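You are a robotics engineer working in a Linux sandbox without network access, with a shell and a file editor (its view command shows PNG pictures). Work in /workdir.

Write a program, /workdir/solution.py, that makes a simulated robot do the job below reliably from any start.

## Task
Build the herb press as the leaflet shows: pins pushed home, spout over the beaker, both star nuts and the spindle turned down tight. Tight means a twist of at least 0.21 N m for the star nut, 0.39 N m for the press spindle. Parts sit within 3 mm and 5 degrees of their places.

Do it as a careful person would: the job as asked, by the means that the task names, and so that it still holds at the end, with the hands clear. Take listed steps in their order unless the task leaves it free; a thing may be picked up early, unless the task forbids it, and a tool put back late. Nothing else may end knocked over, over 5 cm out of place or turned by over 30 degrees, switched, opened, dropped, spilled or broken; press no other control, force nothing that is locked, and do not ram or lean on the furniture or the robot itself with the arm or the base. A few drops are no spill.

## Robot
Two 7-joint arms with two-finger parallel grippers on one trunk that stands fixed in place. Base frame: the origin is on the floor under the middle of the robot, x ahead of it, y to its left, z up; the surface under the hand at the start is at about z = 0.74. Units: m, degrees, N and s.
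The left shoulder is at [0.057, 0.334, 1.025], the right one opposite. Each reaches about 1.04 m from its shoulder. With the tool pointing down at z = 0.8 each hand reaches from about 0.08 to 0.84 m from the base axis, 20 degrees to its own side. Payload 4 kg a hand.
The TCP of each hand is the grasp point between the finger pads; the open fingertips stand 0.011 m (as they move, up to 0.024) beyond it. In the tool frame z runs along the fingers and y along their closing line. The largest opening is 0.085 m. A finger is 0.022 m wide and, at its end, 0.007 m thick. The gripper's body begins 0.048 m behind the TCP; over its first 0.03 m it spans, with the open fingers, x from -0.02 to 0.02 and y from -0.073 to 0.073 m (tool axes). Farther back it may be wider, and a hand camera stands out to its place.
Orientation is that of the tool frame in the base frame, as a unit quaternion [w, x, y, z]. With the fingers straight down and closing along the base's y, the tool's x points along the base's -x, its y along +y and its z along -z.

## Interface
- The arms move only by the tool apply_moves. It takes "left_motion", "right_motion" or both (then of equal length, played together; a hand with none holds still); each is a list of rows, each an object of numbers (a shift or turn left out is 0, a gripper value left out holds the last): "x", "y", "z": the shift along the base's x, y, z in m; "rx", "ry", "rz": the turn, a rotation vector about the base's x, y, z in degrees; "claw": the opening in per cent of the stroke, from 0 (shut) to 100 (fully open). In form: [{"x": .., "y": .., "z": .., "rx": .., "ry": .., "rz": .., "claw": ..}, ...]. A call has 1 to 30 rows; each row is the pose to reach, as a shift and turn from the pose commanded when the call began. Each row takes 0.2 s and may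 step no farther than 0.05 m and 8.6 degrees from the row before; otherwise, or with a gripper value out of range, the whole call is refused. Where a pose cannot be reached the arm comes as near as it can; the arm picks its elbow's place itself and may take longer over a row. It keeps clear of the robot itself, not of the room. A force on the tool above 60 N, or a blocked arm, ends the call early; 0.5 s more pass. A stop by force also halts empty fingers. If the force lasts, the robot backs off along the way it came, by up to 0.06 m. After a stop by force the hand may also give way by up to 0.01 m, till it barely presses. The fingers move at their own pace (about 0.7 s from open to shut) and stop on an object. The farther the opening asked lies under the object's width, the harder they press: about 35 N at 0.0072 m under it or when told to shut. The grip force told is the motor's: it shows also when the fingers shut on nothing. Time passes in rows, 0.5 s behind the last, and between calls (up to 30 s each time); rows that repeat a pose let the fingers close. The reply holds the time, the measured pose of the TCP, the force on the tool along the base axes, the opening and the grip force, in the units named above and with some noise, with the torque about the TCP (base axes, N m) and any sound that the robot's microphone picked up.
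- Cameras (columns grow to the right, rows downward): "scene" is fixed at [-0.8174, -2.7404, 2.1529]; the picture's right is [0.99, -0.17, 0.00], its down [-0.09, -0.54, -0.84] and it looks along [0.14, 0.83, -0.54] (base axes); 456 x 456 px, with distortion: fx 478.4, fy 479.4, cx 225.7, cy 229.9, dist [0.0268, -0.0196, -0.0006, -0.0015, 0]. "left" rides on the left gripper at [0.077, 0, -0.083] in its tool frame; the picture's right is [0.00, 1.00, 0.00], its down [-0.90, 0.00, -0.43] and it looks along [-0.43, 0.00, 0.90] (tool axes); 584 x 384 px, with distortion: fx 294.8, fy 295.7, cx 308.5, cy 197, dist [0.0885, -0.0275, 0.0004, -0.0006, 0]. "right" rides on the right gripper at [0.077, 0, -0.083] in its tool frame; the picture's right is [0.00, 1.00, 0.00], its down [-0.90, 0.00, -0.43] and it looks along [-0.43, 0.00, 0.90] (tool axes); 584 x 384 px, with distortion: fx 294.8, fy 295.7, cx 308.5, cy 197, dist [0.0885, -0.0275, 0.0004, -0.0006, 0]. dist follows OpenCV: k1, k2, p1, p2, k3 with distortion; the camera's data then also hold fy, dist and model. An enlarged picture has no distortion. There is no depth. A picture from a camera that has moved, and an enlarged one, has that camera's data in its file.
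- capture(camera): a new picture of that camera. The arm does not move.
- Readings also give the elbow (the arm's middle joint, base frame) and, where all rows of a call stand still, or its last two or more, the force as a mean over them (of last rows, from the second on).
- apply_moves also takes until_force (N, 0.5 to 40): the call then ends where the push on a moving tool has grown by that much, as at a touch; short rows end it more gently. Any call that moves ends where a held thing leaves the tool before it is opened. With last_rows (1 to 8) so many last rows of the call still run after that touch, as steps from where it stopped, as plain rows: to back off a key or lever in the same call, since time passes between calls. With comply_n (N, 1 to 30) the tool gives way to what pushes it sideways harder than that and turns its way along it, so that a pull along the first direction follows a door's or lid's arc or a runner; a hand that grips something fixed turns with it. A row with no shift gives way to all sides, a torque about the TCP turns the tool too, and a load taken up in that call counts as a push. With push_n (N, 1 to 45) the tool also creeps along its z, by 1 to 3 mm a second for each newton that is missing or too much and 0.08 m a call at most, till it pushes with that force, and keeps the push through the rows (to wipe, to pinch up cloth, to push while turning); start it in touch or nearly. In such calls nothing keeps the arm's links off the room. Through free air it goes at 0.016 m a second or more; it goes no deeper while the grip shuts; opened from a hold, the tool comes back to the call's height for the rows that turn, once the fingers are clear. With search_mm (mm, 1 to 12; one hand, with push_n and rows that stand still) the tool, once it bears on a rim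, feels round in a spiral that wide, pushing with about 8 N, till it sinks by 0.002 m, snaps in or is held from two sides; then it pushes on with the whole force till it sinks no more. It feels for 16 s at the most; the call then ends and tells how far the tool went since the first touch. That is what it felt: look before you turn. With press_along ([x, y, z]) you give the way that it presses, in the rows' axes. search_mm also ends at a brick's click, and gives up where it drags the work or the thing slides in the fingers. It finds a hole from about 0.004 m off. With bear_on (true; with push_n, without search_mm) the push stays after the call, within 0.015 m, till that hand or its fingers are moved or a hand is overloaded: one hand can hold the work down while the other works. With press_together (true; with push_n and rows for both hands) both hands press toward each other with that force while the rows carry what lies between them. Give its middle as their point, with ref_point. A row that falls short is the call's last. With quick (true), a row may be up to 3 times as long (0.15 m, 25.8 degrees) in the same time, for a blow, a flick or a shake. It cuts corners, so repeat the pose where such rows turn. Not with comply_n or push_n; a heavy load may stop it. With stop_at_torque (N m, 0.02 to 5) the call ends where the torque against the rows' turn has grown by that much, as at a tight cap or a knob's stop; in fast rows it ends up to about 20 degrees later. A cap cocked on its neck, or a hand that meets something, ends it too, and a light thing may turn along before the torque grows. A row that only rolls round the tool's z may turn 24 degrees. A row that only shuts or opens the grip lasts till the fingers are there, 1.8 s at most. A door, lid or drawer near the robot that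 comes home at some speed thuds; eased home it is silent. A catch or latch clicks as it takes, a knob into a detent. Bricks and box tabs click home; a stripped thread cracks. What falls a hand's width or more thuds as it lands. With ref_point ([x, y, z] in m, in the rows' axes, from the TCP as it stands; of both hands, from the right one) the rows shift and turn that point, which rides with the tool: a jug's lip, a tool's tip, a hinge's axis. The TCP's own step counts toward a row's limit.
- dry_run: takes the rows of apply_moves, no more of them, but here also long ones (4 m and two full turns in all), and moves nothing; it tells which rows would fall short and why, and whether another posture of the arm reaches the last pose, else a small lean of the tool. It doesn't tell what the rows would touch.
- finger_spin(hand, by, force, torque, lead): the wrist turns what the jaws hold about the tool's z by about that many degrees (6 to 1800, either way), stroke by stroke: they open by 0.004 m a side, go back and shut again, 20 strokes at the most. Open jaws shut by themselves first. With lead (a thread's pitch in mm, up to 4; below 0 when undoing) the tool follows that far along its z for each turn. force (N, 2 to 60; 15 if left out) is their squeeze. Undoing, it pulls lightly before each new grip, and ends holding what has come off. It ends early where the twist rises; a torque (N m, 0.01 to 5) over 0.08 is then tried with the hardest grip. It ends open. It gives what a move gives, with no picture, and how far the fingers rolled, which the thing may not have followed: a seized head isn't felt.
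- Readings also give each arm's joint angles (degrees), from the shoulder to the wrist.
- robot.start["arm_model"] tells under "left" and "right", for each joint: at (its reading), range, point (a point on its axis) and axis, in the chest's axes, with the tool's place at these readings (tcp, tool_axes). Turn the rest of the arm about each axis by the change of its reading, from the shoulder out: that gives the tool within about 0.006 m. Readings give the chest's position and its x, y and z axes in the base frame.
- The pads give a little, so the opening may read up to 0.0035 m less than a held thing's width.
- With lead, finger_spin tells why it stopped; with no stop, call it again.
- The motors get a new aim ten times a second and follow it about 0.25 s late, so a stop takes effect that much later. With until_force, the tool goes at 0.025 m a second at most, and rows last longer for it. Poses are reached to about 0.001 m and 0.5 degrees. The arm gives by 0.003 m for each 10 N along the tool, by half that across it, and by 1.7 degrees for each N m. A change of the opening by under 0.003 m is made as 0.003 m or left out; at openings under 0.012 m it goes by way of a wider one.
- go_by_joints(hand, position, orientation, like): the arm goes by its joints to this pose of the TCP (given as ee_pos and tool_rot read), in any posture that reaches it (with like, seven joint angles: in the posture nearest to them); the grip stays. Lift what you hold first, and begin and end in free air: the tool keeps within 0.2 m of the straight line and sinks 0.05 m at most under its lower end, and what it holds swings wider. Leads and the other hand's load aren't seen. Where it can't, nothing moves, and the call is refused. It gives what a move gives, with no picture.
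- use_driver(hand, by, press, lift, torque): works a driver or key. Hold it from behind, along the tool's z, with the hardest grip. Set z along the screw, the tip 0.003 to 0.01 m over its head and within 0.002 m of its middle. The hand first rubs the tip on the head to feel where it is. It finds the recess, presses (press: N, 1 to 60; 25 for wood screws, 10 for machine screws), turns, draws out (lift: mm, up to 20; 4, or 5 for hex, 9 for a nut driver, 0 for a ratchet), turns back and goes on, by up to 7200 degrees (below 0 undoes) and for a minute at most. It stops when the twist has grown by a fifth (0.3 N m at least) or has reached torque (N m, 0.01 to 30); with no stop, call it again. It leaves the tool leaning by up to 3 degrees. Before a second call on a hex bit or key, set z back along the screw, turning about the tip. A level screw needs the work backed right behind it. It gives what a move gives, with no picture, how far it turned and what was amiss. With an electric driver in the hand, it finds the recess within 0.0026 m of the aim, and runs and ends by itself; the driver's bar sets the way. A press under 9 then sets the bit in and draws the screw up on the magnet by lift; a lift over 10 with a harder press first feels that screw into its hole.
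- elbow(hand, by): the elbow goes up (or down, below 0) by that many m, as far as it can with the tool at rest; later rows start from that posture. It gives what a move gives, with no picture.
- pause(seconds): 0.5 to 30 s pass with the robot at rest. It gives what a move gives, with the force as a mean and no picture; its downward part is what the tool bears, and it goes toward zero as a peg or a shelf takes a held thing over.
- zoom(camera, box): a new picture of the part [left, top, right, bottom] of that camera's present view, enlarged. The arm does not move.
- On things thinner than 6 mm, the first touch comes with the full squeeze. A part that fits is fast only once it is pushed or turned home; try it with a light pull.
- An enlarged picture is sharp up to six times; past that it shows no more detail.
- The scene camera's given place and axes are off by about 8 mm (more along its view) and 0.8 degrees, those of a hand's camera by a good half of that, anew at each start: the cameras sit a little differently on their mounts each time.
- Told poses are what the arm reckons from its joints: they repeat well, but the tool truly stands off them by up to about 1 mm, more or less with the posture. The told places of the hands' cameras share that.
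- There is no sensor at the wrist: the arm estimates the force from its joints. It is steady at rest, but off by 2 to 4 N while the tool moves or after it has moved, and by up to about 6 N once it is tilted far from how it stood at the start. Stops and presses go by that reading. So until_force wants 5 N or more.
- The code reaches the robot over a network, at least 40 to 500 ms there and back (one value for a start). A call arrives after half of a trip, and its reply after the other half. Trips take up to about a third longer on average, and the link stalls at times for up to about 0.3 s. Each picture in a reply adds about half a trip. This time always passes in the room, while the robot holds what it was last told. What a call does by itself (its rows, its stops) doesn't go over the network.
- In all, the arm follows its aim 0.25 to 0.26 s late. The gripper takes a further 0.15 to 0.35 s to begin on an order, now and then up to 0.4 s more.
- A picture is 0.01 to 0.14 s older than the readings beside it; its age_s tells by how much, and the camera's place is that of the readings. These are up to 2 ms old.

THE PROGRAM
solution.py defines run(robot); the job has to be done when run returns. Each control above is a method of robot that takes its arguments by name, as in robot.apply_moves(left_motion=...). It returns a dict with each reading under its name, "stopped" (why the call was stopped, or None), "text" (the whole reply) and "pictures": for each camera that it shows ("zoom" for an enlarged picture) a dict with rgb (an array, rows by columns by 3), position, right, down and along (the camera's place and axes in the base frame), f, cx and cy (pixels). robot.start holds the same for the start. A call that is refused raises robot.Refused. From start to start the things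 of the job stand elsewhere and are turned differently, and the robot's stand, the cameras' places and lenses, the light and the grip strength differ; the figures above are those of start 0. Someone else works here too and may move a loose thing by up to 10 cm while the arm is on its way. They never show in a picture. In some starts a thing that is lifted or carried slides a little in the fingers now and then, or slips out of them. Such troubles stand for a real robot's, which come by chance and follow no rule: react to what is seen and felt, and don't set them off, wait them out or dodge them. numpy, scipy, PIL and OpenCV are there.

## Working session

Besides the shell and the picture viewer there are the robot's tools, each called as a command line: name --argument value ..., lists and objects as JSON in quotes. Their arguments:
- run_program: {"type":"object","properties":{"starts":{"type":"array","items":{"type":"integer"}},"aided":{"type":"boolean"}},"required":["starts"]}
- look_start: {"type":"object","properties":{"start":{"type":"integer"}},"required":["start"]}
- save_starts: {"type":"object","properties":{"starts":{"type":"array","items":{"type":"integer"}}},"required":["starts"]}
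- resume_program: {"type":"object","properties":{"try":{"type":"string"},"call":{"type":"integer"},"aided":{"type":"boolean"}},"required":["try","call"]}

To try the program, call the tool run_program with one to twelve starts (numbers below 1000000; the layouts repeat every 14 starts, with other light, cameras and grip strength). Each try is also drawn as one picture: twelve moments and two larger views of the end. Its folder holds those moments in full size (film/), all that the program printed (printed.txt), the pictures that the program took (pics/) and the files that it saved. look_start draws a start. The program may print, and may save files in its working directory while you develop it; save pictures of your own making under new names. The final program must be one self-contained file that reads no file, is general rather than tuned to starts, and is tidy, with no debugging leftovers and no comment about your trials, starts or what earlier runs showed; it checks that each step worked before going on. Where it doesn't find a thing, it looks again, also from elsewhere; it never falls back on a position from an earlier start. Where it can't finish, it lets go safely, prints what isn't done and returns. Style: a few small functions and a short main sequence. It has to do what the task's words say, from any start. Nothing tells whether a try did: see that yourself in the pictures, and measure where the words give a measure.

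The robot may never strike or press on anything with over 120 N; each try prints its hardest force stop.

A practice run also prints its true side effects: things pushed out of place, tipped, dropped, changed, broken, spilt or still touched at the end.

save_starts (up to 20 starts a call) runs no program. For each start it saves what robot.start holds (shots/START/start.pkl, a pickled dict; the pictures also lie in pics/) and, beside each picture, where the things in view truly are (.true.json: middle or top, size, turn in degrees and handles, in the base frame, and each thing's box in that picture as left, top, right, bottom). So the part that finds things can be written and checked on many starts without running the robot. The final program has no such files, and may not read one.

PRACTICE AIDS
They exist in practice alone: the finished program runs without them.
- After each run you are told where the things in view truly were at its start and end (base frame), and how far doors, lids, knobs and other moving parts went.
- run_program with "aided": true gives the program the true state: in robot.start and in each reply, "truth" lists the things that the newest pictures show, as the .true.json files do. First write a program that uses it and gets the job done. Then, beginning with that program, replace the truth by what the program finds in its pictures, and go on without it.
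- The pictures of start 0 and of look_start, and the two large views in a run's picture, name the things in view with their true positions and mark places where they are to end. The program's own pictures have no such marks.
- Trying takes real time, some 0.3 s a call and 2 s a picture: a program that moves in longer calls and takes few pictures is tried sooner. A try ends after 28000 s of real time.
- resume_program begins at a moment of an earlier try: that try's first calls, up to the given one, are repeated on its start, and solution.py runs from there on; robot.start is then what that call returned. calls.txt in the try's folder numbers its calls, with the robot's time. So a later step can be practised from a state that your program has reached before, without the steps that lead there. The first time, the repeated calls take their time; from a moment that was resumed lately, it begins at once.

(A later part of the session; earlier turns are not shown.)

```bash
cd /workdir && tail -40 runs/054_start143/printed.txt | cut -c1-300; echo ------; tail -60 runs/054_start143/log.txt | cut -c1-260
```

```text
CRASH
------
[c145 t194 p19] mounts [array([ 76.99,  -0.32, -85.94, -20.36, -20.  ,  87.91]), array([ 79.47,  -1.45, -84.48, -19.77, -20.2 ,  88.16])] dict_values([np.float64(0.8185298754811402)])
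[c145 t194 p19] found 47s base(697,-49) leaflet(975,-41) rest(753,258) cradle(582,-424) pan(751,-260) basket(745,-457) crossbar(494,121) upright(763,286) upright(780,338) spindle(758,12) plate(596,-239) pin(588,-396) pin(575,-451) beaker(520,-137) nut(496,-46)
[c160 t251 p20]  confirm 0.61 [ 0.   1.   0.5 -0.5  0.  -1.4] w28.1
[c163 t255 p21]  confirm 0.65 [ 0.  -0.3 -0.4  0.  -0.  -0.6] w28.1
[c167 t261 p22]  confirm 0.71 [ 0.   0.3  0.   0.3  0.  -2.2] w15.2
[c168 t264 p22] stop {'until_force': 15} stopped in row 10 (right hand): the held thing left the tool; the commanded pose is now the measured one
[c168 t264 p22] SLIP spindle at [759.  13. 792.] from [759.  12. 747.] w 0.0 t since lift 3
[c168 t264 p22] FAILED in relocate : the spindle has slipped out of the fingers 
Trouble: the spindle has slipped out of the fingers.
[c255 t375 p34] ^^^^^^^^^^^^^^^^^^^^^^^^^^^^^^^^^^^^^^^^^
  File "solution.py", line 833, in find
    for thing in self.prospects(kind, source.likely_poses(kind, poses) if source else poses, not source):
                                      ~~~~~~~~~~~~~~~~~~~^^^^^^^^^^^^^
  File "solution.py", line 740, in likely_poses
    peaks = sorted((peak for lie in lies for peak in self.peaks(kind, lie)), key=lambda peak: peak[0], reverse=True)
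  File "solution.py", line 740, in <genexpr>
    peaks = sorted((peak for lie in lies for peak in self.peaks(kind, lie)), key=lambda peak: peak[0], reverse=True)
                                                     ~~~~~~~~~~^^^^^^^^^^^
  File "solution.py", line 723, in peaks
    chosen = usable[np.linspace(0, len(usable) - 1, 80).astype(int)]
             ~~~~~~^^^^^^^^^^^^^^^^^^^^^^^^^^^^^^^^^^^^^^^^^^^^^^^^^
IndexError: index 0 is out of bounds for axis 0 with size 0

[c255 t375 p34] END elbows [0.2428, 0.5112] settles 43 cpu 253
```

```bash
cd /workdir && cat src/a_geom.py src/b_solid.py src/c_parts.py src/d_vision.py
```

```text
"""Builds the herb press of the leaflet.

The parts are found by fitting their outlines to pictures from the hand cameras. For each step, one hand takes the part
and feels it into its seat while the other watches from the side; nuts and spindle are then turned down until the twist
shows them tight. After any trouble the hands are cleared, the table is looked over again and the step is tried anew.
"""
from bisect import insort
from collections import Counter, namedtuple
from contextlib import suppress
from functools import lru_cache
from itertools import islice, product

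import cv2
import numpy as np
from numpy.linalg import inv as inverse
from scipy import ndimage
from scipy.spatial.transform import Rotation

TABLE = 0.74
UP = np.array([0.0, 0.0, 1.0])


def frame(pos=(0, 0, 0), turn=(0, 0, 0)):
    """A pose as a 4 x 4 matrix, from a place and a rotation vector in degrees."""
    pose = np.eye(4)
    pose[:3, :3] = cv2.Rodrigues(np.radians(np.asarray(turn, float)))[0]
    pose[:3, 3] = pos
    return pose


def yawed(yaw, pos=(0, 0, 0)):
    return frame(pos, (0, 0, yaw))


def along_z(mm):
    return frame((0, 0, mm / 1000))


def apply(pose, points):
    return np.asarray(points) @ pose[:3, :3].T + pose[:3, 3]


def turn_of(pose):
    return Rotation.from_matrix(pose[:3, :3]).as_rotvec(degrees=True)


def bearing_of(vectors):
    return np.degrees(np.arctan2(vectors[..., 1], vectors[..., 0]))


def yaw_of(pose):
    return bearing_of(pose[:3, 0])


def tilt_of(pose):
    return np.degrees(np.arccos(np.clip(pose[..., 2, 2], -1, 1)))


def wrap(angle, period=360):
    return (angle + period / 2) % period - period / 2


def dot(vectors, others):
    return (vectors * others).sum(axis=-1)


def unit(vectors):
    return vectors / np.maximum(np.linalg.norm(vectors, axis=-1, keepdims=True), 1e-12)


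DOWN = frame(turn=(0, 180, 0))


def tool_pose(state):
    """The pose for a state: x, y, z, the lean as a turn about x and y, and the yaw."""
    return frame(state[:3], (state[3], state[4], 0)) @ yawed(state[5]) @ DOWN


def tool_state(pose, near_yaw=0.0):
    axis = np.cross(-UP, pose[:3, 2])
    lean = unit(axis) * np.degrees(np.arctan2(np.linalg.norm(axis), -pose[2, 2]))
    yaw = yaw_of(frame(turn=-lean) @ pose @ DOWN)
    return np.r_[pose[:3, 3], lean[:2], near_yaw + wrap(yaw - near_yaw)]


class Solid:
    """A box, or a cylinder along its own z. Sizes are in mm. A flat one is only a mark to be seen."""

    def __init__(self, size, at, turn=(0, 0, 0), bore=0, lobes=0, rims=(-1, 1), clear=False):
        self.round = len(size) == 2
        self.half = np.array([size[0], size[-2], size[-1]]) / 2000
        self.pose = frame(np.array(at) / 1000, turn)
        self.back = inverse(self.pose)
        self.bore, self.lobes, self.rims, self.clear = bore / 2000, lobes / 1000, rims, clear
        self.mark, self.extent = size[-1] == 0, np.abs(self.pose[:3, :3]) @ self.half

    def distance(self, points):
        p = apply(self.back, points)
        gaps = np.abs(p) - self.half
        if self.round:
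            radius = np.hypot(p[:, 0], p[:, 1])
            wall = np.maximum(radius - self.half[0], self.bore - radius if self.bore else -1)
            gaps = np.c_[wall, gaps[:, 2]]
        return np.linalg.norm(np.maximum(gaps, 0), axis=1) + np.minimum(gaps.max(axis=1), 0)

    def hides(self, eye, points):
        """Which of the points it screens from the eye; a camera's own housing does not count."""
        start = apply(self.back, eye)
        way = apply(self.back, points) - start
        way[np.abs(way) < 1e-9] = 1e-9
        half = self.half - [self.lobes * 2, self.lobes * 2, 0] - 0.0003
        ends = np.array([(-half - start) / way, (half - start) / way])
        enter = np.maximum(ends.min(axis=0).max(axis=1), 0.03 / np.linalg.norm(way, axis=1))
        leave = np.minimum(ends.max(axis=0).min(axis=1), 1)
        if not self.round:
            return enter < leave
        flat = (way[:, :2] ** 2).sum(axis=1)
        middle = -way[:, :2] @ start[:2] / flat
        miss = start[:2] @ start[:2] - middle ** 2 * flat
        outer, inner = (np.sqrt(np.maximum(r ** 2 - miss, 0) / flat) for r in (half[0], self.bore + 0.0003))
        enter, leave = np.maximum(enter, middle - outer), np.minimum(leave, middle + outer)
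        through_bore = (self.bore > 0) & (enter >= middle - inner) & (leave <= middle + inner)
        return (enter < leave) & ~through_bore

    def edges(self, eye, step):
        """Points on its edges and its outline as seen from the eye, with their directions; fewer along a slender box."""
        curves = []
        radius, _, height = self.half
        if self.round:
            angle = np.linspace(0, 2 * np.pi, max(16, int(2 * np.pi * radius / step)) + 1)
            outer = radius - self.lobes * (1 - np.cos(6 * angle))
            rims = [(outer, height), (self.bore, height)] if 1 in self.rims else []
            rims += [(outer, -height)] if -1 in self.rims and height else []
            curves += [np.c_[r * np.cos(angle), r * np.sin(angle), 0 * angle + z] for r, z in rims if np.any(r)]
            x, y, _ = apply(self.back, eye)
            if np.hypot(x, y) > 1.5 * radius and height and not self.lobes:
                for a in np.arctan2(y, x) + np.array([-1, 1]) * np.arccos(radius / np.hypot(x, y)):
                    ends = [[radius * np.cos(a), radius * np.sin(a), z] for z in (-height, height)]
                    curves.append(np.linspace(*ends, int(2 * height / step) + 3))
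        elif self.rims:
            corners = {(x, y, z) for x in (-1, 1) for y in (-1, 1) for z in ((0,) if self.mark else (-1, 1))}
            for corner in sorted(corners):
                for axis in np.flatnonzero(np.array(corner) < 0):
                    start = corner * self.half
                    end = np.where(np.arange(3) == axis, -start, start)
                    length = 2 * min(self.half[axis], 2 * np.median(self.half))
                    curves.append(np.linspace(start, end, int(length / step) + 3))
        points = np.vstack([(c[1:] + c[:-1]) / 2 for c in curves] + [np.zeros((0, 3))])
        ways = np.vstack([unit(np.diff(c, axis=0)) for c in curves] + [np.zeros((0, 3))])
        return apply(self.pose, points), ways @ self.pose[:3, :3].T

    @lru_cache(None)
    def skin(self, step):
        """Points all over its surface."""
        axes = [np.linspace(-h, h, int(np.ceil(2 * h / step)) + 1) for h in self.half]
        grid = np.stack(np.meshgrid(*axes), axis=-1).reshape(-1, 3)
        grid = grid[np.isclose(np.abs(grid), self.half).any(axis=1)]
        if self.round:
            radius = np.maximum(np.hypot(grid[:, 0], grid[:, 1]), 1e-9)
            wanted = np.maximum(np.abs(grid[:, :2]).max(axis=1), self.bore)
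            grid[:, :2] *= (wanted / radius)[:, None]
        return apply(self.pose, grid)


class Thing:
    """A rigid thing made of solids, at a pose."""

    def __init__(self, kind, pose, solids=None):
        self.kind, self.pose, self.solids = kind, pose, solids or SHAPES[kind]
        self.body = [s for s in self.solids if not s.mark]
        corners = np.array([s.pose[:3, 3] + sign * s.extent for s in self.body for sign in SIDES])
        self.middle = (corners.min(axis=0) + corners.max(axis=0)) / 2
        self.radius = np.linalg.norm(np.ptp(corners, axis=0)) / 2

    @property
    def place(self):
        return self.pose[:3, 3]

    @property
    def centre(self):
        return apply(self.pose, self.middle)

    def distance(self, points, limit=0.02):
        """The least distance from the points to it, up to a limit."""
        points = points[np.square(points - self.centre) @ np.ones(3) < (self.radius + limit) ** 2]
        points, gaps = (points - self.place) @ self.pose[:3, :3], [limit]
        for solid in self.body if len(points) else ():
            x, y, z = (np.abs(points - solid.pose[:3, 3]) < solid.extent + limit).T
            if len(near := points[x & y & z]):
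                gaps.append(solid.distance(near).min())
        return min(gaps)

    def skin(self, step=0.004):
        return apply(self.pose, np.vstack([solid.skin(step) for solid in self.body]))

    def gap(self, others):
        """How far it is from the nearest of the others; below zero, how deep it is in one."""
        points = np.vstack([self.skin(), apply(self.pose, self.body[0].pose[:3, 3])])
        return min([0.02] + [other.distance(points) for other in others])

    def hides(self, eye, points):
        back = inverse(self.pose)
        eye, points = apply(back, eye), apply(back, points)
        return np.any([s.hides(eye, points) & (not s.clear) for s in self.body], axis=0)

    def edges(self, eye, step, others=()):
        """Its edge points that the eye can see and their directions, in its own frame."""
        points, ways = [], []
        for solid in self.solids:
            p, w = solid.edges(apply(inverse(self.pose), eye), step)
            keep = np.ones(len(p), bool)
            for other in self.body:
                if other is not solid and not solid.mark:
                    keep &= other.distance(p) > 0.0002
            points.append(p[keep])
            ways.append(w[keep])
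        points, ways = np.vstack(points), np.vstack(ways)
        for thing in (self, *others):
            seen = ~thing.hides(eye, apply(self.pose, points))
            points, ways = points[seen], ways[seen]
        return points, ways


ALONG_X, ALONG_Y, OVER = (0, 90, 0), (90, 0, 0), (0, 180, 0)
SIDES = (1, -1)
SHAPES = {
    "base": [Solid((185, 210, 10), (-32.6, 0, 5)), Solid((59.8, 58), (0, 0, 39)),
             Solid((51.3, 0), (-90, 0, 14.3), bore=46.2)]
    + [solid for s in SIDES for solid in (Solid((33.3, 35.7, 40.3), (0, 80 * s, 30.15)),
                                          Solid((12.9, 20.9, 0), (0, 80 * s, 50.3)),
                                          Solid((8.8, 0), (-16.7, 80 * s, 35), ALONG_X))],
    "leaflet": [Solid((3, 420, 297), (-24, 0, 132.5), (0, 27, 0)), Solid((193, 420, 0), (0, 0, 2)),
                Solid((140, 410, 60), (15, 0, 30), rims=()), Solid((199, 420, 14), (0, 0, 7), rims=(), clear=True)],
    "rest": [Solid((80, 230, 40), (0, 0, 20)), Solid((17.7, 0), (0, -75, 40))],
    "cradle": [Solid((71, 100, 8), (0, 0, 4)), Solid((20, 100, 10.5), (25.5, 0, 13.25))],
    "pan": [Solid((119.2, 22.6), (0, 0, 22.7), bore=113.6), Solid((111, 11.8), (0, 0, 5.9), rims=()),
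            Solid((108.5, 0), (0, 0, 13.4)), Solid((7.7, 32), (-74, 0, 14.3), ALONG_X, rims=())]
    + [Solid((5.2, 10, 4.8), apply(yawed(a), (41.4, 0, 14.5)), (0, 0, a)) for a in range(30, 360, 60)],
    "basket": [Solid((75.6, 70), (0, 0, 35), bore=73), Solid((73, 54), (0, 0, 27), rims=())],
    "crossbar": [Solid((34, 200, 16), (0, 0, 8)), Solid((27.5, 0), (0, 0, 16), bore=17.3)]
    + [Solid((9.3, 0), (0, 80 * s, 16)) for s in SIDES],
    "upright": [Solid((12, 20, 154), (0, 0, 77)), Solid((8, 26), (0, 0, 167))]
    + [Solid((8.6, 0), (6 * s, 0, 25), ALONG_X) for s in SIDES],
    "spindle": [Solid((15.8, 63.7), (0, 0, 35.35)), Solid((9, 4), (0, 0, 1.5)), Solid((25.8, 22), (0, 0, 78.2)),
                Solid((9, 87), (0, 0, 79.3), ALONG_Y, rims=())]
    + [Solid((15.6, 13), (0, 50 * s, 79.3), ALONG_Y, rims=()) for s in SIDES],
    "plate": [Solid((68.6, 5.5), (0, 0, 2.75)), Solid((24, 26), (0, 0, 18.5))],
    "pin": [Solid((17.9, 27), (0, 0, 13.7)), Solid((7.7, 39), (0, 0, -19.5))],
    "beaker": [Solid((42.9, 49), (0, 0, 26), bore=40, rims=(-1,), clear=True),
               Solid((46.3, 2), (0, 0, 51.4), bore=40, rims=(1,), clear=True)],
    "nut": [Solid((33, 12), (0, 0, 14), lobes=1.5), Solid((22, 8), (0, 0, 4))] + [Solid((8, 0), (0, 0, z)) for z in (0, 20)],
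}


def posed(mm, turn=(0, 0, 0)):
    return frame(np.array(mm) / 1000, turn)


def lying(middle, height, turn):
    """The pose of a thing on its side, with the point of its axis that lies so far along at this height."""
    return posed((0, 0, height), turn) @ along_z(-middle)


# The ways in which things rest, if not only on their foot, and the places that the holders have for them.
STANDING = np.eye(4)
LIES = {"spindle": [lying(79.3, 14.4, (0, -85, 0)), STANDING],
        "upright": [lying(90, 6, ALONG_X), yawed(90) @ lying(90, 10, ALONG_Y), STANDING],
        "crossbar": [yawed(90)],
        "pin": [lying(0, 9, (0, 86, 0))],
        "beaker": [STANDING, lying(25, 21.5, ALONG_X)],
        "basket": [STANDING, lying(35, 37.8, ALONG_X)],
        "nut": [STANDING, lying(14, 15.5, ALONG_Y), lying(20, 0, OVER), lying(0, 10, (0, 65, 0))]}
SLOTS = {"upright": ("rest", [posed((0, y, 8)) for y in (30, 85, -30, -85)]),
         "pin": ("cradle", [posed((-2, 28 * s, 17.3), (0, -90, 0)) for s in SIDES])}

# Things that look the same however they are turned, and the turns worth trying for those that nearly do.
TURNED = ("beaker", "basket", "plate", "pin")
SPINS = {"pan": range(0, 360, 10), "nut": (0, 20, -20), "spindle": (6, -6)}
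SYMMETRY = {"pan": 360, "upright": 180, "crossbar": 180, "spindle": 180}

# A grip: its point and width, and how far the fingertips go beyond the point (mm); the directions of the closing
# line round the part's axis and the tool's leans from that axis (degrees); the opening to ask for (mm); a cost; and
# the turn of the closing line toward the axis, for a part that has to be taken by its ends.
Grip = namedtuple("Grip", "point width depth bearings leans squeeze cost skew", defaults=[(0, 12, 25, 35, 45), 0, 0, 0])
ANY, ROUND, STEEP = range(0, 360, 15), range(0, 180, 15), (45, 55, 65, 90, 110, 135)
GRIPS = {
    "upright": [Grip((0, 0, 130), 12, 16, [90]), Grip((0, 0, 130), 20, 16, [0]),
                Grip((0, 0, 169), 8, 10, ROUND, cost=3)]
    + [grip for z, cost in ((100, 6), (130, 8), (75, 9)) for grip in (Grip((6, 0, z), 20, 7.5, [0, 180], STEEP, 0, cost),
                                                                      Grip((10, 0, z), 12, 12, [90, 270], STEEP, 0, cost))],
    "pin": [Grip((0, 0, 19), 18, 4, ROUND, (90, 80, 75, 70, 65)), Grip((0, 0, -6), 66, 3, ANY, [0], 0, 8, 90)],
    "beaker": [Grip((0, 0, 33), 42.8, 13, ROUND, squeeze=38.5), Grip((0, 0, 28), 42.8, 9, ROUND, STEEP, 38.5, 6),
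               Grip((0, 0, 26), 52, 9, ANY, [0], 48, 8, 90)],
    "pan": [Grip((0, 58, 27), 4, 9, ANY)],
    "basket": [Grip((0, 0, 56), 75.6, 11, ROUND, squeeze=72), Grip((0, 0, 42), 75.6, 7, ROUND, STEEP, 72, 6)],
    "plate": [Grip((0, 0, 20), 24, 11, ROUND)],
    "crossbar": [Grip((off, 0, 9), 34, 6.5, [90, 270], cost=off / 10) for off in (0, 30, 60)],
    "nut": [Grip((0, 0, 14), 28.8, 10, [30, 90, 150]), Grip((0, 0, 14), 31, 7, ROUND, (45, 55), cost=6),
            Grip((0, 0, 5), 28.8, 7, [30, 90, 150], [135], cost=6)],
    "spindle": [Grip((0, 0, 39), 16, 4.5, [*ROUND, 5, 10, 170, 175], (35, 45, 55, 85, 100, 115)),
                Grip((0, 0, 79), 25.8, 10, [90])],
}

# A step of the leaflet: the part, its seat on the base, the turns about the seat's axis that it may have, the height
# over the seat from which it goes in (mm), the earlier steps whose parts carry it, and the length of its thread (mm).
Step = namedtuple("Step", "kind seat spins entry hosts thread", defaults=[(), 0])
STEPS = [Step("upright", posed((0, 80, 10)), (0, 180), 46), Step("upright", posed((0, -80, 10)), (0, 180), 46),
         Step("pin", posed((-16.65, 80, 35), (0, -90, 0)), ANY, 45),
         Step("pin", posed((-16.65, -80, 35), (0, -90, 0)), ANY, 45),
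         Step("beaker", posed((-90, 0, 10)), ANY, 11), Step("pan", along_z(60), (0,), 16),
         Step("basket", along_z(72), ANY, 14, [5]), Step("plate", along_z(126), ANY, 22, [6]),
         Step("crossbar", along_z(164), (0, 180), 32, [0, 1]),
         Step("nut", posed((0, 80, 187)), ANY, 9, [0], 7), Step("nut", posed((0, -80, 187)), ANY, 9, [1], 7),
         Step("spindle", along_z(170.3), ANY, 16, [8], 12)]
NEEDED = Counter(["base", "leaflet", "rest", "cradle"] + [step.kind for step in STEPS])

# How a threaded part is turned: the thread's pitch, the height at which the fingers meet the part and how far they go
# beyond, their opening on the way back and on the stroke, and their lift between strokes (mm); the tool's yaw on the
# part, the period of that, the stroke and its idle first part (degrees); the twist to stop at and to end with (N m).
Drive = namedtuple("Drive", "pitch height depth opening squeeze lift phase period stroke slack stop twist")
DRIVES = {"nut": Drive(1.25, 14, 6, 42, 0, 0, 30, 60, 120, 0, 0.4, 0.62),
          "spindle": Drive(2, 79, 13, 50, 50, 38, 60, 180, 207, 27, 0.5, 0.8)}


def lies_of(kind):
    return LIES.get(kind, [STANDING])


def fingertip(opening):
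    """How far the fingertips stand beyond the TCP at this opening, both in mm."""
    return np.sqrt(57.1 ** 2 - (opening / 2 - 5.7) ** 2) - 33.1


@lru_cache(None)
def gripper(opening):
    """The solids of a hand in the tool frame, the eight of the fingers first."""
    half, tip = opening / 2, fingertip(opening)
    paired = [(-11, 11, half, half + 7, tip - 37.5, tip), (-11, 11, half + 7, half + 13, tip - 37.5, tip - 6),
              (-19.5, 19.5, half - 2, half + 19, tip - 60, tip - 38), (-14, 14, half + 19, half + 33, tip - 60, tip - 45),
              (-19.5, 19.5, half - 2, 52 + half / 2, -50, tip - 58), (-20, 20, 0, 62 + half / 4, -90, -47)]
    spans = [(x0, x1, s * y0, s * y1, z0, z1) for x0, x1, y0, y1, z0, z1 in paired for s in SIDES]
    spans += [(64, 97, -15, 15, -116, -84), (37, 70, -15, 15, -125, -95), (-54, -30, -18, 18, -120, -83),
              (34, 79, -47, 47, -166, -134)]
    boxes = [Solid(np.abs(np.diff(span)[::2]), np.reshape(span, (3, 2)).mean(axis=1)) for span in spans]
    return boxes + [Solid((78, 270), (0, 0, -225))]


class Picture:
    """An undistorted picture with its camera's pose and the hands that screen its view."""

    def __init__(self, data, arm, screens):
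        self.rgb, self.f, self.centre = data["rgb"], data["f"], np.array([data["cx"], data["cy"]])
        self.arm, self.tool, self.pose, self.screens = arm, arm.pose, arm.pose @ arm.mount, screens
        lab = cv2.cvtColor(self.rgb.astype(np.float32) / 255, cv2.COLOR_RGB2Lab) * np.float32([1, 1.5, 1.5])
        self.lab = cv2.GaussianBlur(lab, (0, 0), 0.8)

    @property
    def eye(self):
        return self.pose[:3, 3]

    def project(self, points):
        p = apply(inverse(self.pose), points)
        return self.centre + self.f * p[..., :2] / np.maximum(p[..., 2:], 1e-3)

    def scale(self, point):
        """Pixels per metre at that point."""
        return self.f / max(apply(inverse(self.pose), point)[2], 0.02)

    def shows(self, pixels, margin=3):
        return np.all((pixels >= margin) & (pixels < np.array(self.rgb.shape[1::-1]) - margin), axis=-1)

    def open_view(self, known):
        """A mask at a quarter of its size: 0 on the hands, on the leaflet and along the edges of the known things."""
        rows, columns = np.mgrid[:self.rgb.shape[0]:4, :self.rgb.shape[1]:4]
        rays = np.c_[(np.c_[columns.ravel(), rows.ravel()] - self.centre) / self.f, np.ones(rows.size)]
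        screens = self.screens + [thing for thing in known if thing.kind == "leaflet"]
        hidden = np.any([thing.hides(self.eye, apply(self.pose, rays)) for thing in screens], axis=0).reshape(rows.shape)
        for thing in known:
            column, row = np.int32(Outline(thing, self, [t for t in known if t is not thing]).pixels().T / 4)
            hidden[row, column] = True
        return cv2.erode(np.float32(~hidden), np.ones((3, 3)))

    def changes(self, earlier):
        """A mask that is 1 where it differs from an earlier picture that was taken near by."""
        corners = [(self.eye[0] + x, self.eye[1] + y, TABLE) for x in (-0.1, 0.1) for y in (-0.1, 0.1)]
        warp = cv2.getPerspectiveTransform(*np.float32([earlier.project(corners), self.project(corners)]))
        old = cv2.warpPerspective(earlier.lab, warp, self.rgb.shape[1::-1], borderMode=cv2.BORDER_REPLICATE)
        new, near = self.lab - np.median(self.lab - old, axis=(0, 1)), np.ones((5, 5))
        change = np.linalg.norm(new - np.clip(new, cv2.erode(old, near), cv2.dilate(old, near)), axis=2)
        return cv2.dilate(np.float32(change > 7), np.ones((7, 7)))


def sample(image, pixels, border=cv2.BORDER_REPLICATE):
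    return cv2.remap(image, pixels.astype(np.float32), None, cv2.INTER_LINEAR, borderMode=border)


class Outline:
    """The edge points of a thing that a picture should show, and the edges found near them."""

    def __init__(self, thing, picture, others=()):
        self.thing, self.picture, self.scale = thing, picture, picture.scale(thing.place)
        step = max(4 / self.scale, 0.001)
        points, ways = thing.edges(picture.eye, step, [*others, *picture.screens])
        pixels = picture.project(apply(thing.pose, points))
        along = picture.project(apply(thing.pose, points + ways * step)) - pixels
        keep = picture.shows(pixels) & (np.linalg.norm(along, axis=1) > 1.2)
        self.points, self.along = points[keep], unit(along[keep])
        self.normals = self.along[:, ::-1] * [1, -1]

    def pixels(self):
        return self.picture.project(apply(self.thing.pose, self.points))

    def match(self, reach):
        """Take for each point the nearest strong edge within about that distance."""
        self.range = max(reach * self.scale, 1.5)
        offsets = np.arange(-np.ceil(2 * self.range) - 1, np.ceil(2 * self.range) + 1.1, 0.5)
        across = self.pixels()[:, None] + offsets[:, None] * self.normals[:, None]
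        colours = np.mean([sample(self.picture.lab, across + k * self.along[:, None]) for k in (-1.5, 0, 1.5)], axis=0)
        slope = np.linalg.norm(colours[:, 2:] - colours[:, :-2], axis=2)
        before, here, after, offsets = slope[:, :-2], slope[:, 1:-1], slope[:, 2:], offsets[2:-2]
        worth = np.sqrt(here) * (here >= before) * (here > after) * np.exp(-0.5 * (offsets / self.range) ** 2)
        best = np.arange(len(worth)), worth.argmax(axis=1)
        shift = offsets[best[1]] + (before - after)[best] / np.minimum(4 * (before + after - 2 * here)[best], -1e-6)
        self.weight = np.clip((here[best] - 0.6) / 2, 0, 1) * (worth[best] > 0)
        self.found = self.pixels() + (shift * (self.weight > 0))[:, None] * self.normals

    def misses(self):
        return ((self.found - self.pixels()) * self.normals).sum(axis=1)

    def hits(self):
        return self.weight * np.exp(-(self.misses() / (1.4 * self.range)) ** 2)

    def equations(self, plays):
        """The normal equations for the misses over the six motions of each play."""
        places = apply(self.thing.pose, self.points)
        local = apply(inverse(self.picture.pose), places)
        pull = np.c_[self.normals, -(self.normals * local[:, :2]).sum(axis=1) / local[:, 2]]
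        pull = (pull * self.picture.f / local[:, 2:]) @ self.picture.pose[:3, :3].T
        change = np.hstack([p.lever(self.thing, places, pull) - p.lever(self.picture, places, pull) for p in plays])
        weighted = change.T * self.weight / (1 + (self.misses() / self.range) ** 2) ** 2 / self.range ** 2
        return weighted @ change, weighted @ self.misses()


class Play:
    """How far some things or pictures may shift (mm) and turn (degrees) as one, in these axes or each in its own."""

    def __init__(self, members, spread, axes=None):
        self.spread = np.array(spread) / [1000, 1000, 1000, 1, 1, 1]
        self.axes = {member: member.pose if axes is None else axes for member in members}

    def lever(self, member, places, pull):
        if member not in self.axes:
            return np.zeros((len(places), 6))
        axes = self.axes[member]
        return np.c_[pull @ axes[:3, :3], np.radians(np.cross(places - axes[:3, 3], pull) @ axes[:3, :3])] * self.spread

    def move(self, amounts):
        for member, axes in self.axes.items():
            member.pose = axes @ frame(*np.split(amounts * self.spread, 2)) @ inverse(axes) @ member.pose


def descend(things, pictures, plays, others, reaches):
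    """Use the plays to bring the things onto edges within their reaches. Returns their outlines."""
    starts = {member: member.pose for play in plays for member in play.axes}
    moved = np.zeros(6 * len(plays))
    for shares in ((1, 0.7, 0.5), (0.3, 0.15, 0)):
        outlines = [Outline(t, p, [o for o in (*things, *others) if o is not t]) for t in things for p in pictures]
        outlines = [outline for outline in outlines if len(outline.points)]
        for share in np.repeat(shares, 2):
            normal, aim = np.eye(len(moved)), -moved
            for outline in outlines:
                outline.match(share * reaches[things.index(outline.thing)])
                matrix, vector = outline.equations(plays)
                normal, aim = normal + matrix, aim + vector
            moved = moved + np.linalg.solve(normal, aim)
            restore(starts)
            for play, amounts in zip(plays, moved.reshape(-1, 6)):
                play.move(amounts)
    return outlines


def restore(poses):
    for member, pose in poses.items():
        member.pose = pose


def fit(things, pictures, plays, others, *tries, least=20):
    """Keep the best of several descents. Returns for each thing the share of its outline, of so many points at least,
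    that is seen."""
    starts, results = {member: member.pose for play in plays for member in play.axes}, []
    for reaches in tries:
        restore(starts)
        outlines = descend(things, pictures, plays, others, reaches)
        hits = [np.hstack([[]] + [o.hits() for o in outlines if o.thing is thing]) for thing in things]
        shares = [each.sum() / max(len(each), least) for each in hits]
        results.append((np.sqrt([len(each) for each in hits]) @ shares, shares, {m: m.pose for m in starts}))
    _, shares, poses = max(results, key=lambda result: result[0])
    restore(poses)
    return shares
```

```bash
cd /workdir && cat src/e_arm.py src/f_find.py
```

```text
UPPER_ARM, FOREARM, HAND = 0.421, 0.3144, 0.3095


class Failed(Exception):
    """Something did not work; the message says what."""


def between(start, goal, step, turn=8):
    """States on the straight way to the goal, no more than a step and a turn apart."""
    way = goal - start
    count = max(1, np.linalg.norm(way[:3]) / step, (np.linalg.norm(way[3:5]) + abs(way[5])) / turn)
    return list(np.linspace(start, goal, int(np.ceil(count)) + 1)[1:])


class Arm:
    """An arm with its hand and camera. Its state is the pose commanded, its pose the one measured."""

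    def __init__(self, robot, name, side):
        self.robot, self.name, self.side = robot, name, side
        self.shoulder, self.middle = np.array([0.06, 0.33 * side, 1.025]), 0.0
        self.camera = camera = robot.start["pictures"][name]
        self.load = self.grasp = self.empty = self.origin = None
        self.tried = []
        self.note(robot.start)
        self.state = tool_state(self.pose, side * (180 - self.joints[4] - self.joints[6]))
        lens = np.c_[camera["right"], camera["down"], camera["along"]]
        self.mount = inverse(self.pose) @ frame(camera["position"], turn_of(lens))

    def note(self, reply):
        w, x, y, z = reply[self.name + "_tool_rot"]
        self.pose = frame(reply[self.name + "_ee_pos"], Rotation.from_quat([x, y, z, w]).as_rotvec(degrees=True))
        self.opening, self.joints = reply[self.name + "_gripper_width"] * 1000, reply[self.name + "_joint angles"]
        self.force, self.moment = np.array(reply[self.name + "_force"]), np.array(reply[self.name + "_moment"])
        self.hand = Thing("hand", self.pose, gripper(round(self.opening)))
        if self.load:
            self.load.pose = self.pose @ inverse(self.grasp)

    def posture(self, poses):
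        """For tool poses: the seven joint angles with the elbow up and a little out, and the place of the elbow."""
        reach = poses[..., :3, 3] - HAND * poses[..., :3, 2] - self.shoulder
        length, outward = np.linalg.norm(reach, axis=-1, keepdims=True), unit(np.cross(UP, reach))
        along = np.clip((length ** 2 + UPPER_ARM ** 2 - FOREARM ** 2) / (2 * length), -UPPER_ARM, UPPER_ARM)
        swing = np.radians(np.interp(length, (0.3, 0.5), (45, 25)))
        aside = np.cos(swing) * np.cross(unit(reach), outward) + np.sin(swing) * self.side * outward
        elbow = along * unit(reach) + np.sqrt(UPPER_ARM ** 2 - along ** 2) * aside
        links = unit(np.array([0 * reach + UP, elbow, reach - elbow, poses[..., :3, 2]]))
        hinges = np.array([0 * reach + [0, 1, 0], *unit(np.cross(links[:-1], links[1:])), -poses[..., :3, 1]])
        joints = np.zeros((7, *reach.shape[:-1]))
        joints[::2] = self.side * np.arctan2(dot(np.cross(hinges[:-1], hinges[1:]), links), dot(hinges[:-1], hinges[1:]))
        joints[1::2] = np.arccos(np.clip(dot(links[:-1], links[1:]), -1, 1))
        joints[0] *= -1
        return np.degrees(joints), self.shoulder + elbow

    def strain(self, poses, slack=0):
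        """How hard tool poses are for the arm; infinite where they are out of reach."""
        (_, _, _, fold, twist, bend, roll), elbow = self.posture(poses)
        across = self.side * (self.middle - poses[..., 1, 3] + 0.15 * poses[..., 1, 2])
        excess = np.array([(fold - 110) / 34, (70 - fold) / 47, (np.abs(twist) - 60) / 55,
                           (40 - bend) / 22, (bend - 90) / 18, (np.abs(roll) - 110) / 55,
                           (across - 0.05) / 0.1, (np.abs(elbow[..., 1]) - 0.54) / 0.06])
        squares = np.maximum(excess, 0) ** 2
        return np.where(excess.max(axis=0) < 1 + slack, (2 * squares + 6 * squares ** 4).sum(axis=0), np.inf)

    def state_for(self, pose):
        """The state of a pose, with the yaw that the wrist rolls to."""
        joints = self.posture(pose)[0]
        return tool_state(pose, bearing_of(pose[:3, 3] - self.shoulder) + self.side * (170 - joints[4] - joints[6]))

    def rows(self, states, **more):
        start = tool_pose(self.state)
        changes = [np.r_[s[:3] - self.state[:3], turn_of(tool_pose(s) @ inverse(start))] for s in states]
        return {self.name + "_motion": [dict(zip(("x", "y", "z", "rx", "ry", "rz"), c.tolist()), **more) for c in changes]}

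    def go(self, *goals, step=0.04, turn=8, opening=None, **options):
        """Move straight through these states. Returns why the move was stopped, if it was."""
        states = [s for a, b in zip((self.state, *goals), goals) for s in between(a, b, step, turn)]
        claw = {} if opening is None else {"claw": float(np.clip(opening / 0.852, 0, 100))}
        for first in range(0, len(states), 20):
            batch = states[first:first + 20]
            reply = self.robot.apply_moves(**self.rows(batch, **claw), **options)
            self.note(reply)
            self.state = tool_state(self.pose, (self.state[5] + batch[-1][5]) / 2)
            if self.load and self.opening < self.empty:
                kind, self.load = self.load.kind, None
                raise Failed(f"the {kind} has slipped out of the fingers")
            if "out of reach" in reply["text"]:
                raise Failed(f"the {self.name} arm does not reach")
            if reply["stopped"]:
                return reply["stopped"]
            if "push_n" not in options:
                self.state = batch[-1] + (self.state - batch[-1]) / 4
        return None

    def travel(self, *goals, **options):
        """Move through free air."""
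        stopped = self.go(*goals, **options)
        if stopped and "left the tool" in stopped and not self.load:
            stopped = self.go(goals[-1], **options)
        if stopped:
            raise Failed(f"the {self.name} arm was stopped: {stopped}")

    def feel(self, pose, step=0.002, force=7):
        """Move slowly to a pose near by. Returns whether something was touched on the way."""
        return bool(self.go(tool_state(pose, self.state[5]), step=step, turn=4, until_force=force))

    def press(self, way, force, **options):
        self.go(*[self.state] * 8, push_n=force, press_along=way.tolist(), **options)

    def grip(self, opening):
        self.go(*[self.state] * 4, opening=opening)

    def hold(self, part, squeeze):
        self.load, self.origin, self.grasp = part, part.pose, inverse(part.pose) @ self.pose
        self.empty = min(squeeze + 3, (squeeze + self.opening) / 2)

    def settle_elbow(self, most=360):
        """Bring the arm back to its posture with the tool where it is, unless a joint would have to go too far."""
        joints = self.posture(self.pose)[0]
        x, y, z, w = Rotation.from_matrix(tool_pose(self.state)[:3, :3]).as_quat().tolist()
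        if 16 < np.abs(joints - self.joints).max() < most:
            with suppress(self.robot.Refused):
                self.note(self.robot.go_by_joints(hand=self.name, position=self.state[:3].tolist(),
                                                  orientation=[w, x, y, z], like=joints.tolist()))
                self.state = self.state_for(self.pose)

    def cruise(self, goal, opening=None):
        """Move through open air in stages, between which the elbow is kept in its place."""
        for state in between(self.state, goal, 0.1, 55):
            self.travel(state, step=0.03, opening=opening)
            self.settle_elbow(60)

    def look(self, point=None, span=None, screens=()):
        """A picture that spans so many metres round the point, or the whole view."""
        self.note(self.robot.pause(seconds=0.5))
        size = np.array(self.camera["rgb"].shape[1::-1])
        low, high = np.zeros(2), size
        if point is not None:
            x, y, depth = apply(inverse(self.pose @ self.mount), point)
            scale = self.camera["f"] / max(depth, 0.02)
            half = size / 2 * np.clip(span * scale / size[1], 1 / 6, 1)
            middle = np.clip([self.camera["cx"] + x * scale, self.camera["cy"] + y * scale], half, size - half)
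            low, high = middle - half, middle + half
        reply = self.robot.zoom(camera=self.name, box=[round(v) for v in (*low, *high)])
        return Picture(reply["pictures"]["zoom"], self, [Thing("fingers", self.pose, self.hand.solids[:10]), *screens])

    def facing(self, point, distance, roll, lean, bearing=None, aside=15):
        """The state from which the camera sees the point that many degrees off the tool's axis."""
        own = bearing_of(point - self.shoulder)
        bearing = np.radians(own if bearing is None else bearing)
        state = np.r_[0, 0, 0, lean * np.sin(bearing), -lean * np.cos(bearing), own + self.side * roll]
        sight = self.mount[:3, 3] + distance * frame(turn=(0, -aside, 0))[:3, 2]
        return np.r_[point - apply(tool_pose(state), sight), state[3:]]


# Shares of an outline that a picture bears out, and the reach of a narrow fit.
FAINT, SEEN, LIKELY, SURE, PLAIN, NARROW = 0.33, 0.42, 0.6, 0.7, 0.8, 0.0015
PERCHES = range(20, 190, 10)
Match = namedtuple("Match", "share thing tipped")


def sides_of(kind):
    return (0, 90) if SYMMETRY.get(kind) == 180 else [0]


def lowest(thing):
    return thing.skin()[:, 2].min()


def tumbles(kind):
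    """Poses of a part that is tipped in every way, with its lowest point at height 0."""
    tipped = [Thing(kind, frame(turn=(0, tilt, 0)) @ yawed(spin)) for tilt in range(0, 181, 12) for spin in sides_of(kind)]
    return [frame(-np.r_[part.centre[:2], lowest(part)]) @ part.pose for part in tipped]


def lookalikes(thing):
    """The thing in poses that are easily mistaken for its own: end for end, propped up a little, on another side."""
    centre, across = frame(thing.centre), unit(np.cross(UP, thing.pose[:3, 2])) * 0.4 / thing.radius
    twins = [Thing(thing.kind, centre @ yawed(yaw) @ frame(turn=tip * across) @ inverse(centre) @ thing.pose @ yawed(spin))
             for yaw, tip, spin in product((0, 180), (0, 1, -1), sides_of(thing.kind))]
    return [Thing(thing.kind, frame((lowest(thing) - lowest(twin)) * UP) @ twin.pose) for twin in twins]


def best_of(*matches):
    return max(matches, key=lambda match: match.share)


class Levels:
    """The edges in several pictures that are neither known nor in the earlier pictures, laid on levels over a stretch
    of the table and sorted by direction."""

    def __init__(self, pictures, cell, middle=(0.62, 0), half=(0.36, 0.64), known=(), earlier=()):
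        self.pictures, self.cell, self.maps = pictures, cell, {}
        axes = [np.arange(m - h, m + h, cell) for m, h in zip(middle, half)]
        self.grid = np.stack(np.meshgrid(*axes, indexing="ij"), axis=-1)
        self.views = [picture.open_view(known) for picture in pictures]
        self.news = [picture.changes(old) for picture, old in zip(pictures, earlier)] or [np.ones((2, 2))] * len(pictures)

    def level(self, height):
        if height not in self.maps:
            points = np.dstack([self.grid, np.full(self.grid.shape[:2], TABLE + height)])
            total, seen, changed = 0, 0.01, 0
            for picture, view, new in zip(self.pictures, self.views, self.news):
                pixels = picture.project(points)
                image = cv2.GaussianBlur(sample(picture.lab, pixels), (0, 0), 0.7)
                dx, dy = np.gradient(image, axis=(0, 1))
                cosine, sine, energy = ((a * b).sum(axis=2) for a, b in ((dx + dy, dx - dy), (dx, 2 * dy), (dx, dx)))
                energy += (dy * dy).sum(axis=2)
                shown = sample(view, pixels / 4, cv2.BORDER_CONSTANT)
                fresh = shown * sample(new, pixels)
                total += np.array([cosine, sine]) * fresh / (energy + cv2.blur(energy, (7, 7)) + 2)
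                seen, changed = seen + shown, changed + fresh
            doubled = np.arange(8) * np.pi / 4
            along = -np.tensordot(np.c_[np.cos(doubled), np.sin(doubled)], total / (seen + 1.5) * changed / seen, 1)
            self.maps[height] = np.uint8(np.clip(along, 0, 1) * 255)
        return self.maps[height]

    def peaks(self, kind, lie):
        """The poses at which a thing that lies this way fits the edges best, each with its score."""
        points, ways = Thing(kind, lie).edges(50 * UP, 0.002)
        points, ways = apply(lie, points), ways @ lie[:3, :3].T
        usable = np.flatnonzero((np.hypot(*ways.T[:2]) > 0.3) & (points[:, 2] < (0.23 if kind in GRIPS else 0.1)))
        chosen = usable[np.linspace(0, len(usable) - 1, 80).astype(int)]
        points, ways = points[chosen], ways[chosen]
        maps = [self.level(round(z / 0.004) * 0.004) for z in points[:, 2]]
        best, yaws = np.zeros(self.grid.shape[:2], np.uint16), np.zeros(self.grid.shape[:2])
        for yaw in np.arange(0, 360, np.degrees(1.5 * self.cell / np.hypot(*points.T[:2]).max())):
            shifts = np.rint(apply(yawed(yaw), points)[:, :2] / self.cell).astype(int) @ [best.shape[1], 1]
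            sorts = np.rint((bearing_of(ways) + yaw) / 22.5).astype(int) % 8
            score = np.zeros_like(best)
            for level, sort, shift in zip(maps, sorts, shifts):
                score += np.roll(level[sort], -shift)
            yaws[score > best] = yaw
            best = np.maximum(best, score)
        peaks = np.argwhere((best == ndimage.maximum_filter(best, 9)) & (best > best.max() / 3))
        return [(best[i, j], yawed(yaws[i, j], (*self.grid[i, j], TABLE)) @ lie) for i, j in peaks]

    def likely_poses(self, kind, lies):
        """The best poses for a thing that lies in one of these ways, the likeliest first."""
        peaks = sorted((peak for lie in lies for peak in self.peaks(kind, lie)), key=lambda peak: peak[0], reverse=True)
        return [pose for _, pose in peaks[:300]]


class Scene:
    """The things on the table. Those that make up the press have their seats on the base."""

    def __init__(self):
        self.base = Thing("base", np.eye(4))
        self.things, self.seats, self.built, self.handled = [self.base], {self.base: np.eye(4)}, [], None
        self.first_pictures, self.first_things = [], []

    def of_kind(self, kind):
        return [thing for thing in self.things if thing.kind == kind]

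    def without(self, *things):
        return [thing for thing in self.things if thing not in things]

    def candidates(self, kind, levels, changes):
        """Sources of poses for such a thing, the usual ones first: the levels to search with the ways to lie there, or
        None with fixed poses. With each: whether the thing may be tipped, and the share that makes it needless."""
        holder, slots = SLOTS.get(kind, (None, ()))
        places = [thing.pose @ slot for thing in self.of_kind(holder) for slot in slots]
        yield None, places + [thing.pose for thing in self.first_things if thing.kind == kind], False, SURE
        if self.first_things and kind in GRIPS:
            yield changes, lies_of(kind), False, PLAIN
            if self.handled and self.handled.kind == kind:
                yield None, [self.handled.pose, self.seat(STEPS[len(self.built)])], True, PLAIN
            for lies, heights, enough in ((tumbles(kind), (0, 10), PLAIN), (lies_of(kind), PERCHES, SURE),
                                          (tumbles(kind), PERCHES, LIKELY)):
                yield changes, [along_z(height) @ lie for height in heights for lie in lies], True, enough
        for lie in lies_of(kind):
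            yield levels, [lie], False, LIKELY if kind in SLOTS else SURE

    def possible(self, thing, in_holder, doubt):
        """Whether a thing can rest so: on the table or on something, and not inside either."""
        alike = self.of_kind(thing.kind)
        gaps = lowest(thing) - TABLE, thing.gap(alike if in_holder else self.things)
        return (-doubt < min(gaps) and (in_holder or min(gaps) < 1.5 * doubt)
                and all(np.linalg.norm(thing.centre - other.centre) > 0.01 for other in alike))

    def locate(self, thing, pictures, reach=0.004, spins=(0,), tipped=False):
        """Slide a loose thing onto its edges; one that may be tipped moves freely. Returns the share that is seen of it."""
        results, start, others = [], thing.pose, self.without(thing)
        least = max(20, *(min(1.5, len(pictures)) * len(Outline(thing, picture, others).points) for picture in pictures))
        spread = [4] * 6 if tipped else (3, 3, 0, 0, 0, 4 * (45 < tilt_of(start) < 135))
        roll = (0, 0, 0, 0, 0, 4 * (thing.kind not in TURNED))
        tries = [[NARROW], [reach]] + [[2 * reach]] * tipped
        for spin in spins:
            thing.pose = start @ yawed(spin)
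            plays = [Play([thing], roll), Play([thing], spread, frame(thing.centre))]
            results.append((*fit([thing], pictures, plays, others, *tries, least=least), thing.pose))
        share, thing.pose = max(results, key=lambda result: result[0])
        return share

    def track(self, part, hand, own, side):
        """Follow a part that may have slid down or swung between the fingers; the side view may be a little off."""
        start, view, tool, others = part.pose, side.pose, hand.pose, self.without(part)
        count = sum(len(Outline(part, picture, others).points) for picture in (own, side))
        [still] = fit([part], [own, side], [Play([side], (2, 2, 2, 0, 0, 0))], others, [0.004])
        results, down = [(max(still + 0.1, 0.55), start)], tool[:3, :3] @ unit(tool[2, :3] * [-1, 0, -1]) / 1000
        plays = [Play([part], (3, 0.7, 3, 0.5, 5, 0.5), tool), Play([side], (0, 2, 0, 0, 0, 0), tool)]
        for swing in (0, 12, -12, 24, -24):
            for drop in range(0, 42, 6):
                restore({side: view, part: frame(drop * down) @ tool @ frame(turn=(0, swing, 0)) @ inverse(tool) @ start})
                if part.gap([hand]) < 0.002:
                    results.append((*fit([part], [own, side], plays, others, [0.004], least=count), part.pose))
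            share, part.pose = max(results, key=lambda result: result[0])
            if share > PLAIN:
                break

    def prospects(self, kind, poses, in_holder):
        """Things at those of the poses that are nearly possible, no more than two at a place and tilt."""
        tries = Counter()
        for thing in (Thing(kind, pose) for pose in poses):
            key = (*np.rint(thing.centre[:2] / 0.04), tilt_of(thing.pose) // 61)
            if len(tries) < 14 and tries.get(key) != 2 and self.possible(thing, in_holder, 0.01):
                tries[key] += 1
                yield thing

    def rate(self, thing, levels, in_holder, tipped):
        """Fit a thing. Returns the share that is seen of it, less for an unusual tilt and 0 if it cannot rest so."""
        share = self.locate(thing, levels.pictures, 1.6 * levels.cell, SPINS.get(thing.kind, [0])[:3], tipped)
        share -= tipped * (0.05 + np.abs(tilt_of(thing.pose) - tilt_of(np.array(lies_of(thing.kind)))).min() / 1800)
        return Match(share * self.possible(thing, in_holder, 0.005), thing, tipped)

    def find(self, kind, levels, changes):
        """The best match for one more thing of this kind, or None."""
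        best = Match(SEEN, None, False)
        for source, poses, tipped, enough in self.candidates(kind, levels, changes):
            if best.share > enough:
                continue
            before = best
            for thing in self.prospects(kind, source.likely_poses(kind, poses) if source else poses, not source):
                best = best_of(best, self.rate(thing, levels, not source, tipped))
                if best.share > max(enough, SURE):
                    break
            while source is changes and max(before.share + 0.02, 0.52) < best.share < PLAIN:
                before = best
                best = best_of(best, *(self.rate(thing, changes, False, True) for thing in lookalikes(best.thing)))
        if best.thing:
            self.locate(best.thing, levels.pictures, 1.6 * levels.cell, SPINS.get(kind, [0]), best.tipped)
        return best.thing

    def search(self, pictures):
        """Keep the loose things that are still in their places; find the others anew, and the one last handled."""
        self.things = [thing for thing in self.things
                       if thing in self.seats or thing is not self.handled and self.locate(thing, pictures) > LIKELY]
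        moved = [thing for thing in self.things if thing.kind == "leaflet"
                 or all(np.abs(thing.pose - old.pose)[:3, 3].max() > 0.003 for old in self.first_things)]
        around = Levels(pictures, 0.002, self.base.place + [0.04, 0, 0], known=self.things)
        changes = Levels(pictures, 0.003, self.base.place + [0.04, 0, 0], known=moved, earlier=self.first_pictures)
        behind = Levels(pictures, 0.005, self.base.place + [0.38, 0, 0], (0.28, 0.5))
        for kind in SHAPES:
            for _ in range(NEEDED[kind] - len(self.of_kind(kind))):
                self.things += filter(None, [self.find(kind, behind if kind == "leaflet" else around, changes)])
        if not self.first_things and len(self.things) == sum(NEEDED.values()):
            self.first_pictures, self.first_things = pictures, [Thing(thing.kind, thing.pose) for thing in self.things]

    def fit_press(self, pictures, plays, loose=(), reach=0.003):
        """Fit the press, and any loose things with it. Returns for each the share of its outline that is seen."""
        level = yawed(yaw_of(self.base.pose), (*self.base.place[:2], TABLE))
        for thing, seat in self.seats.items():
            thing.pose = level @ seat
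        things = [*self.seats, *loose]
        plays = [Play([thing], (0.5, 0.5, 0.3, 0.5, 0.5, 0.5)) for thing in self.built] + plays
        plays.append(Play(self.seats, (5, 5, 0, 0, 0, 2), self.base.pose))
        tries = [[near] * len(self.seats) + [far] * len(loose) for near, far in ((NARROW, reach), (reach, 2 * reach))]
        return dict(zip(things, fit(things, pictures, plays, self.without(*things), *tries)))

    def find_press(self, pictures):
        """Find the base, where it was or elsewhere. Returns the share that is seen of it."""
        results = []
        for self.base.pose in [self.base.pose] + Levels(pictures, 0.005).likely_poses("base", [STANDING])[:2]:
            results.append((self.fit_press(pictures, [], reach=0.01)[self.base], {t: t.pose for t in self.seats}))
        share, poses = max(results, key=lambda result: result[0])
        restore(poses)
        return share

    def seat(self, step):
        """The seat for a step, over the parts that carry it as they now stand."""
        seat = step.seat.copy()
        hosts = [inverse(self.base.pose) @ self.built[index].pose for index in step.hosts if index < len(self.built)]
        tops = [apply(host, (0, 0, seat[2, 3] - host[2, 3]))[:2] for host in hosts]
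        if tops:
            seat[:2, 3] = np.mean(tops, axis=0)
        if len(tops) == 2:
            seat = seat @ yawed(bearing_of(tops[0] - tops[1]) - 90)
        return self.base.pose @ seat

    def task(self, step):
        """The poses that the part of a step may take in its seat, and the height over them to which it is carried."""
        return np.array([self.seat(step) @ yawed(spin) for spin in step.spins]), step.entry + HOVER
```

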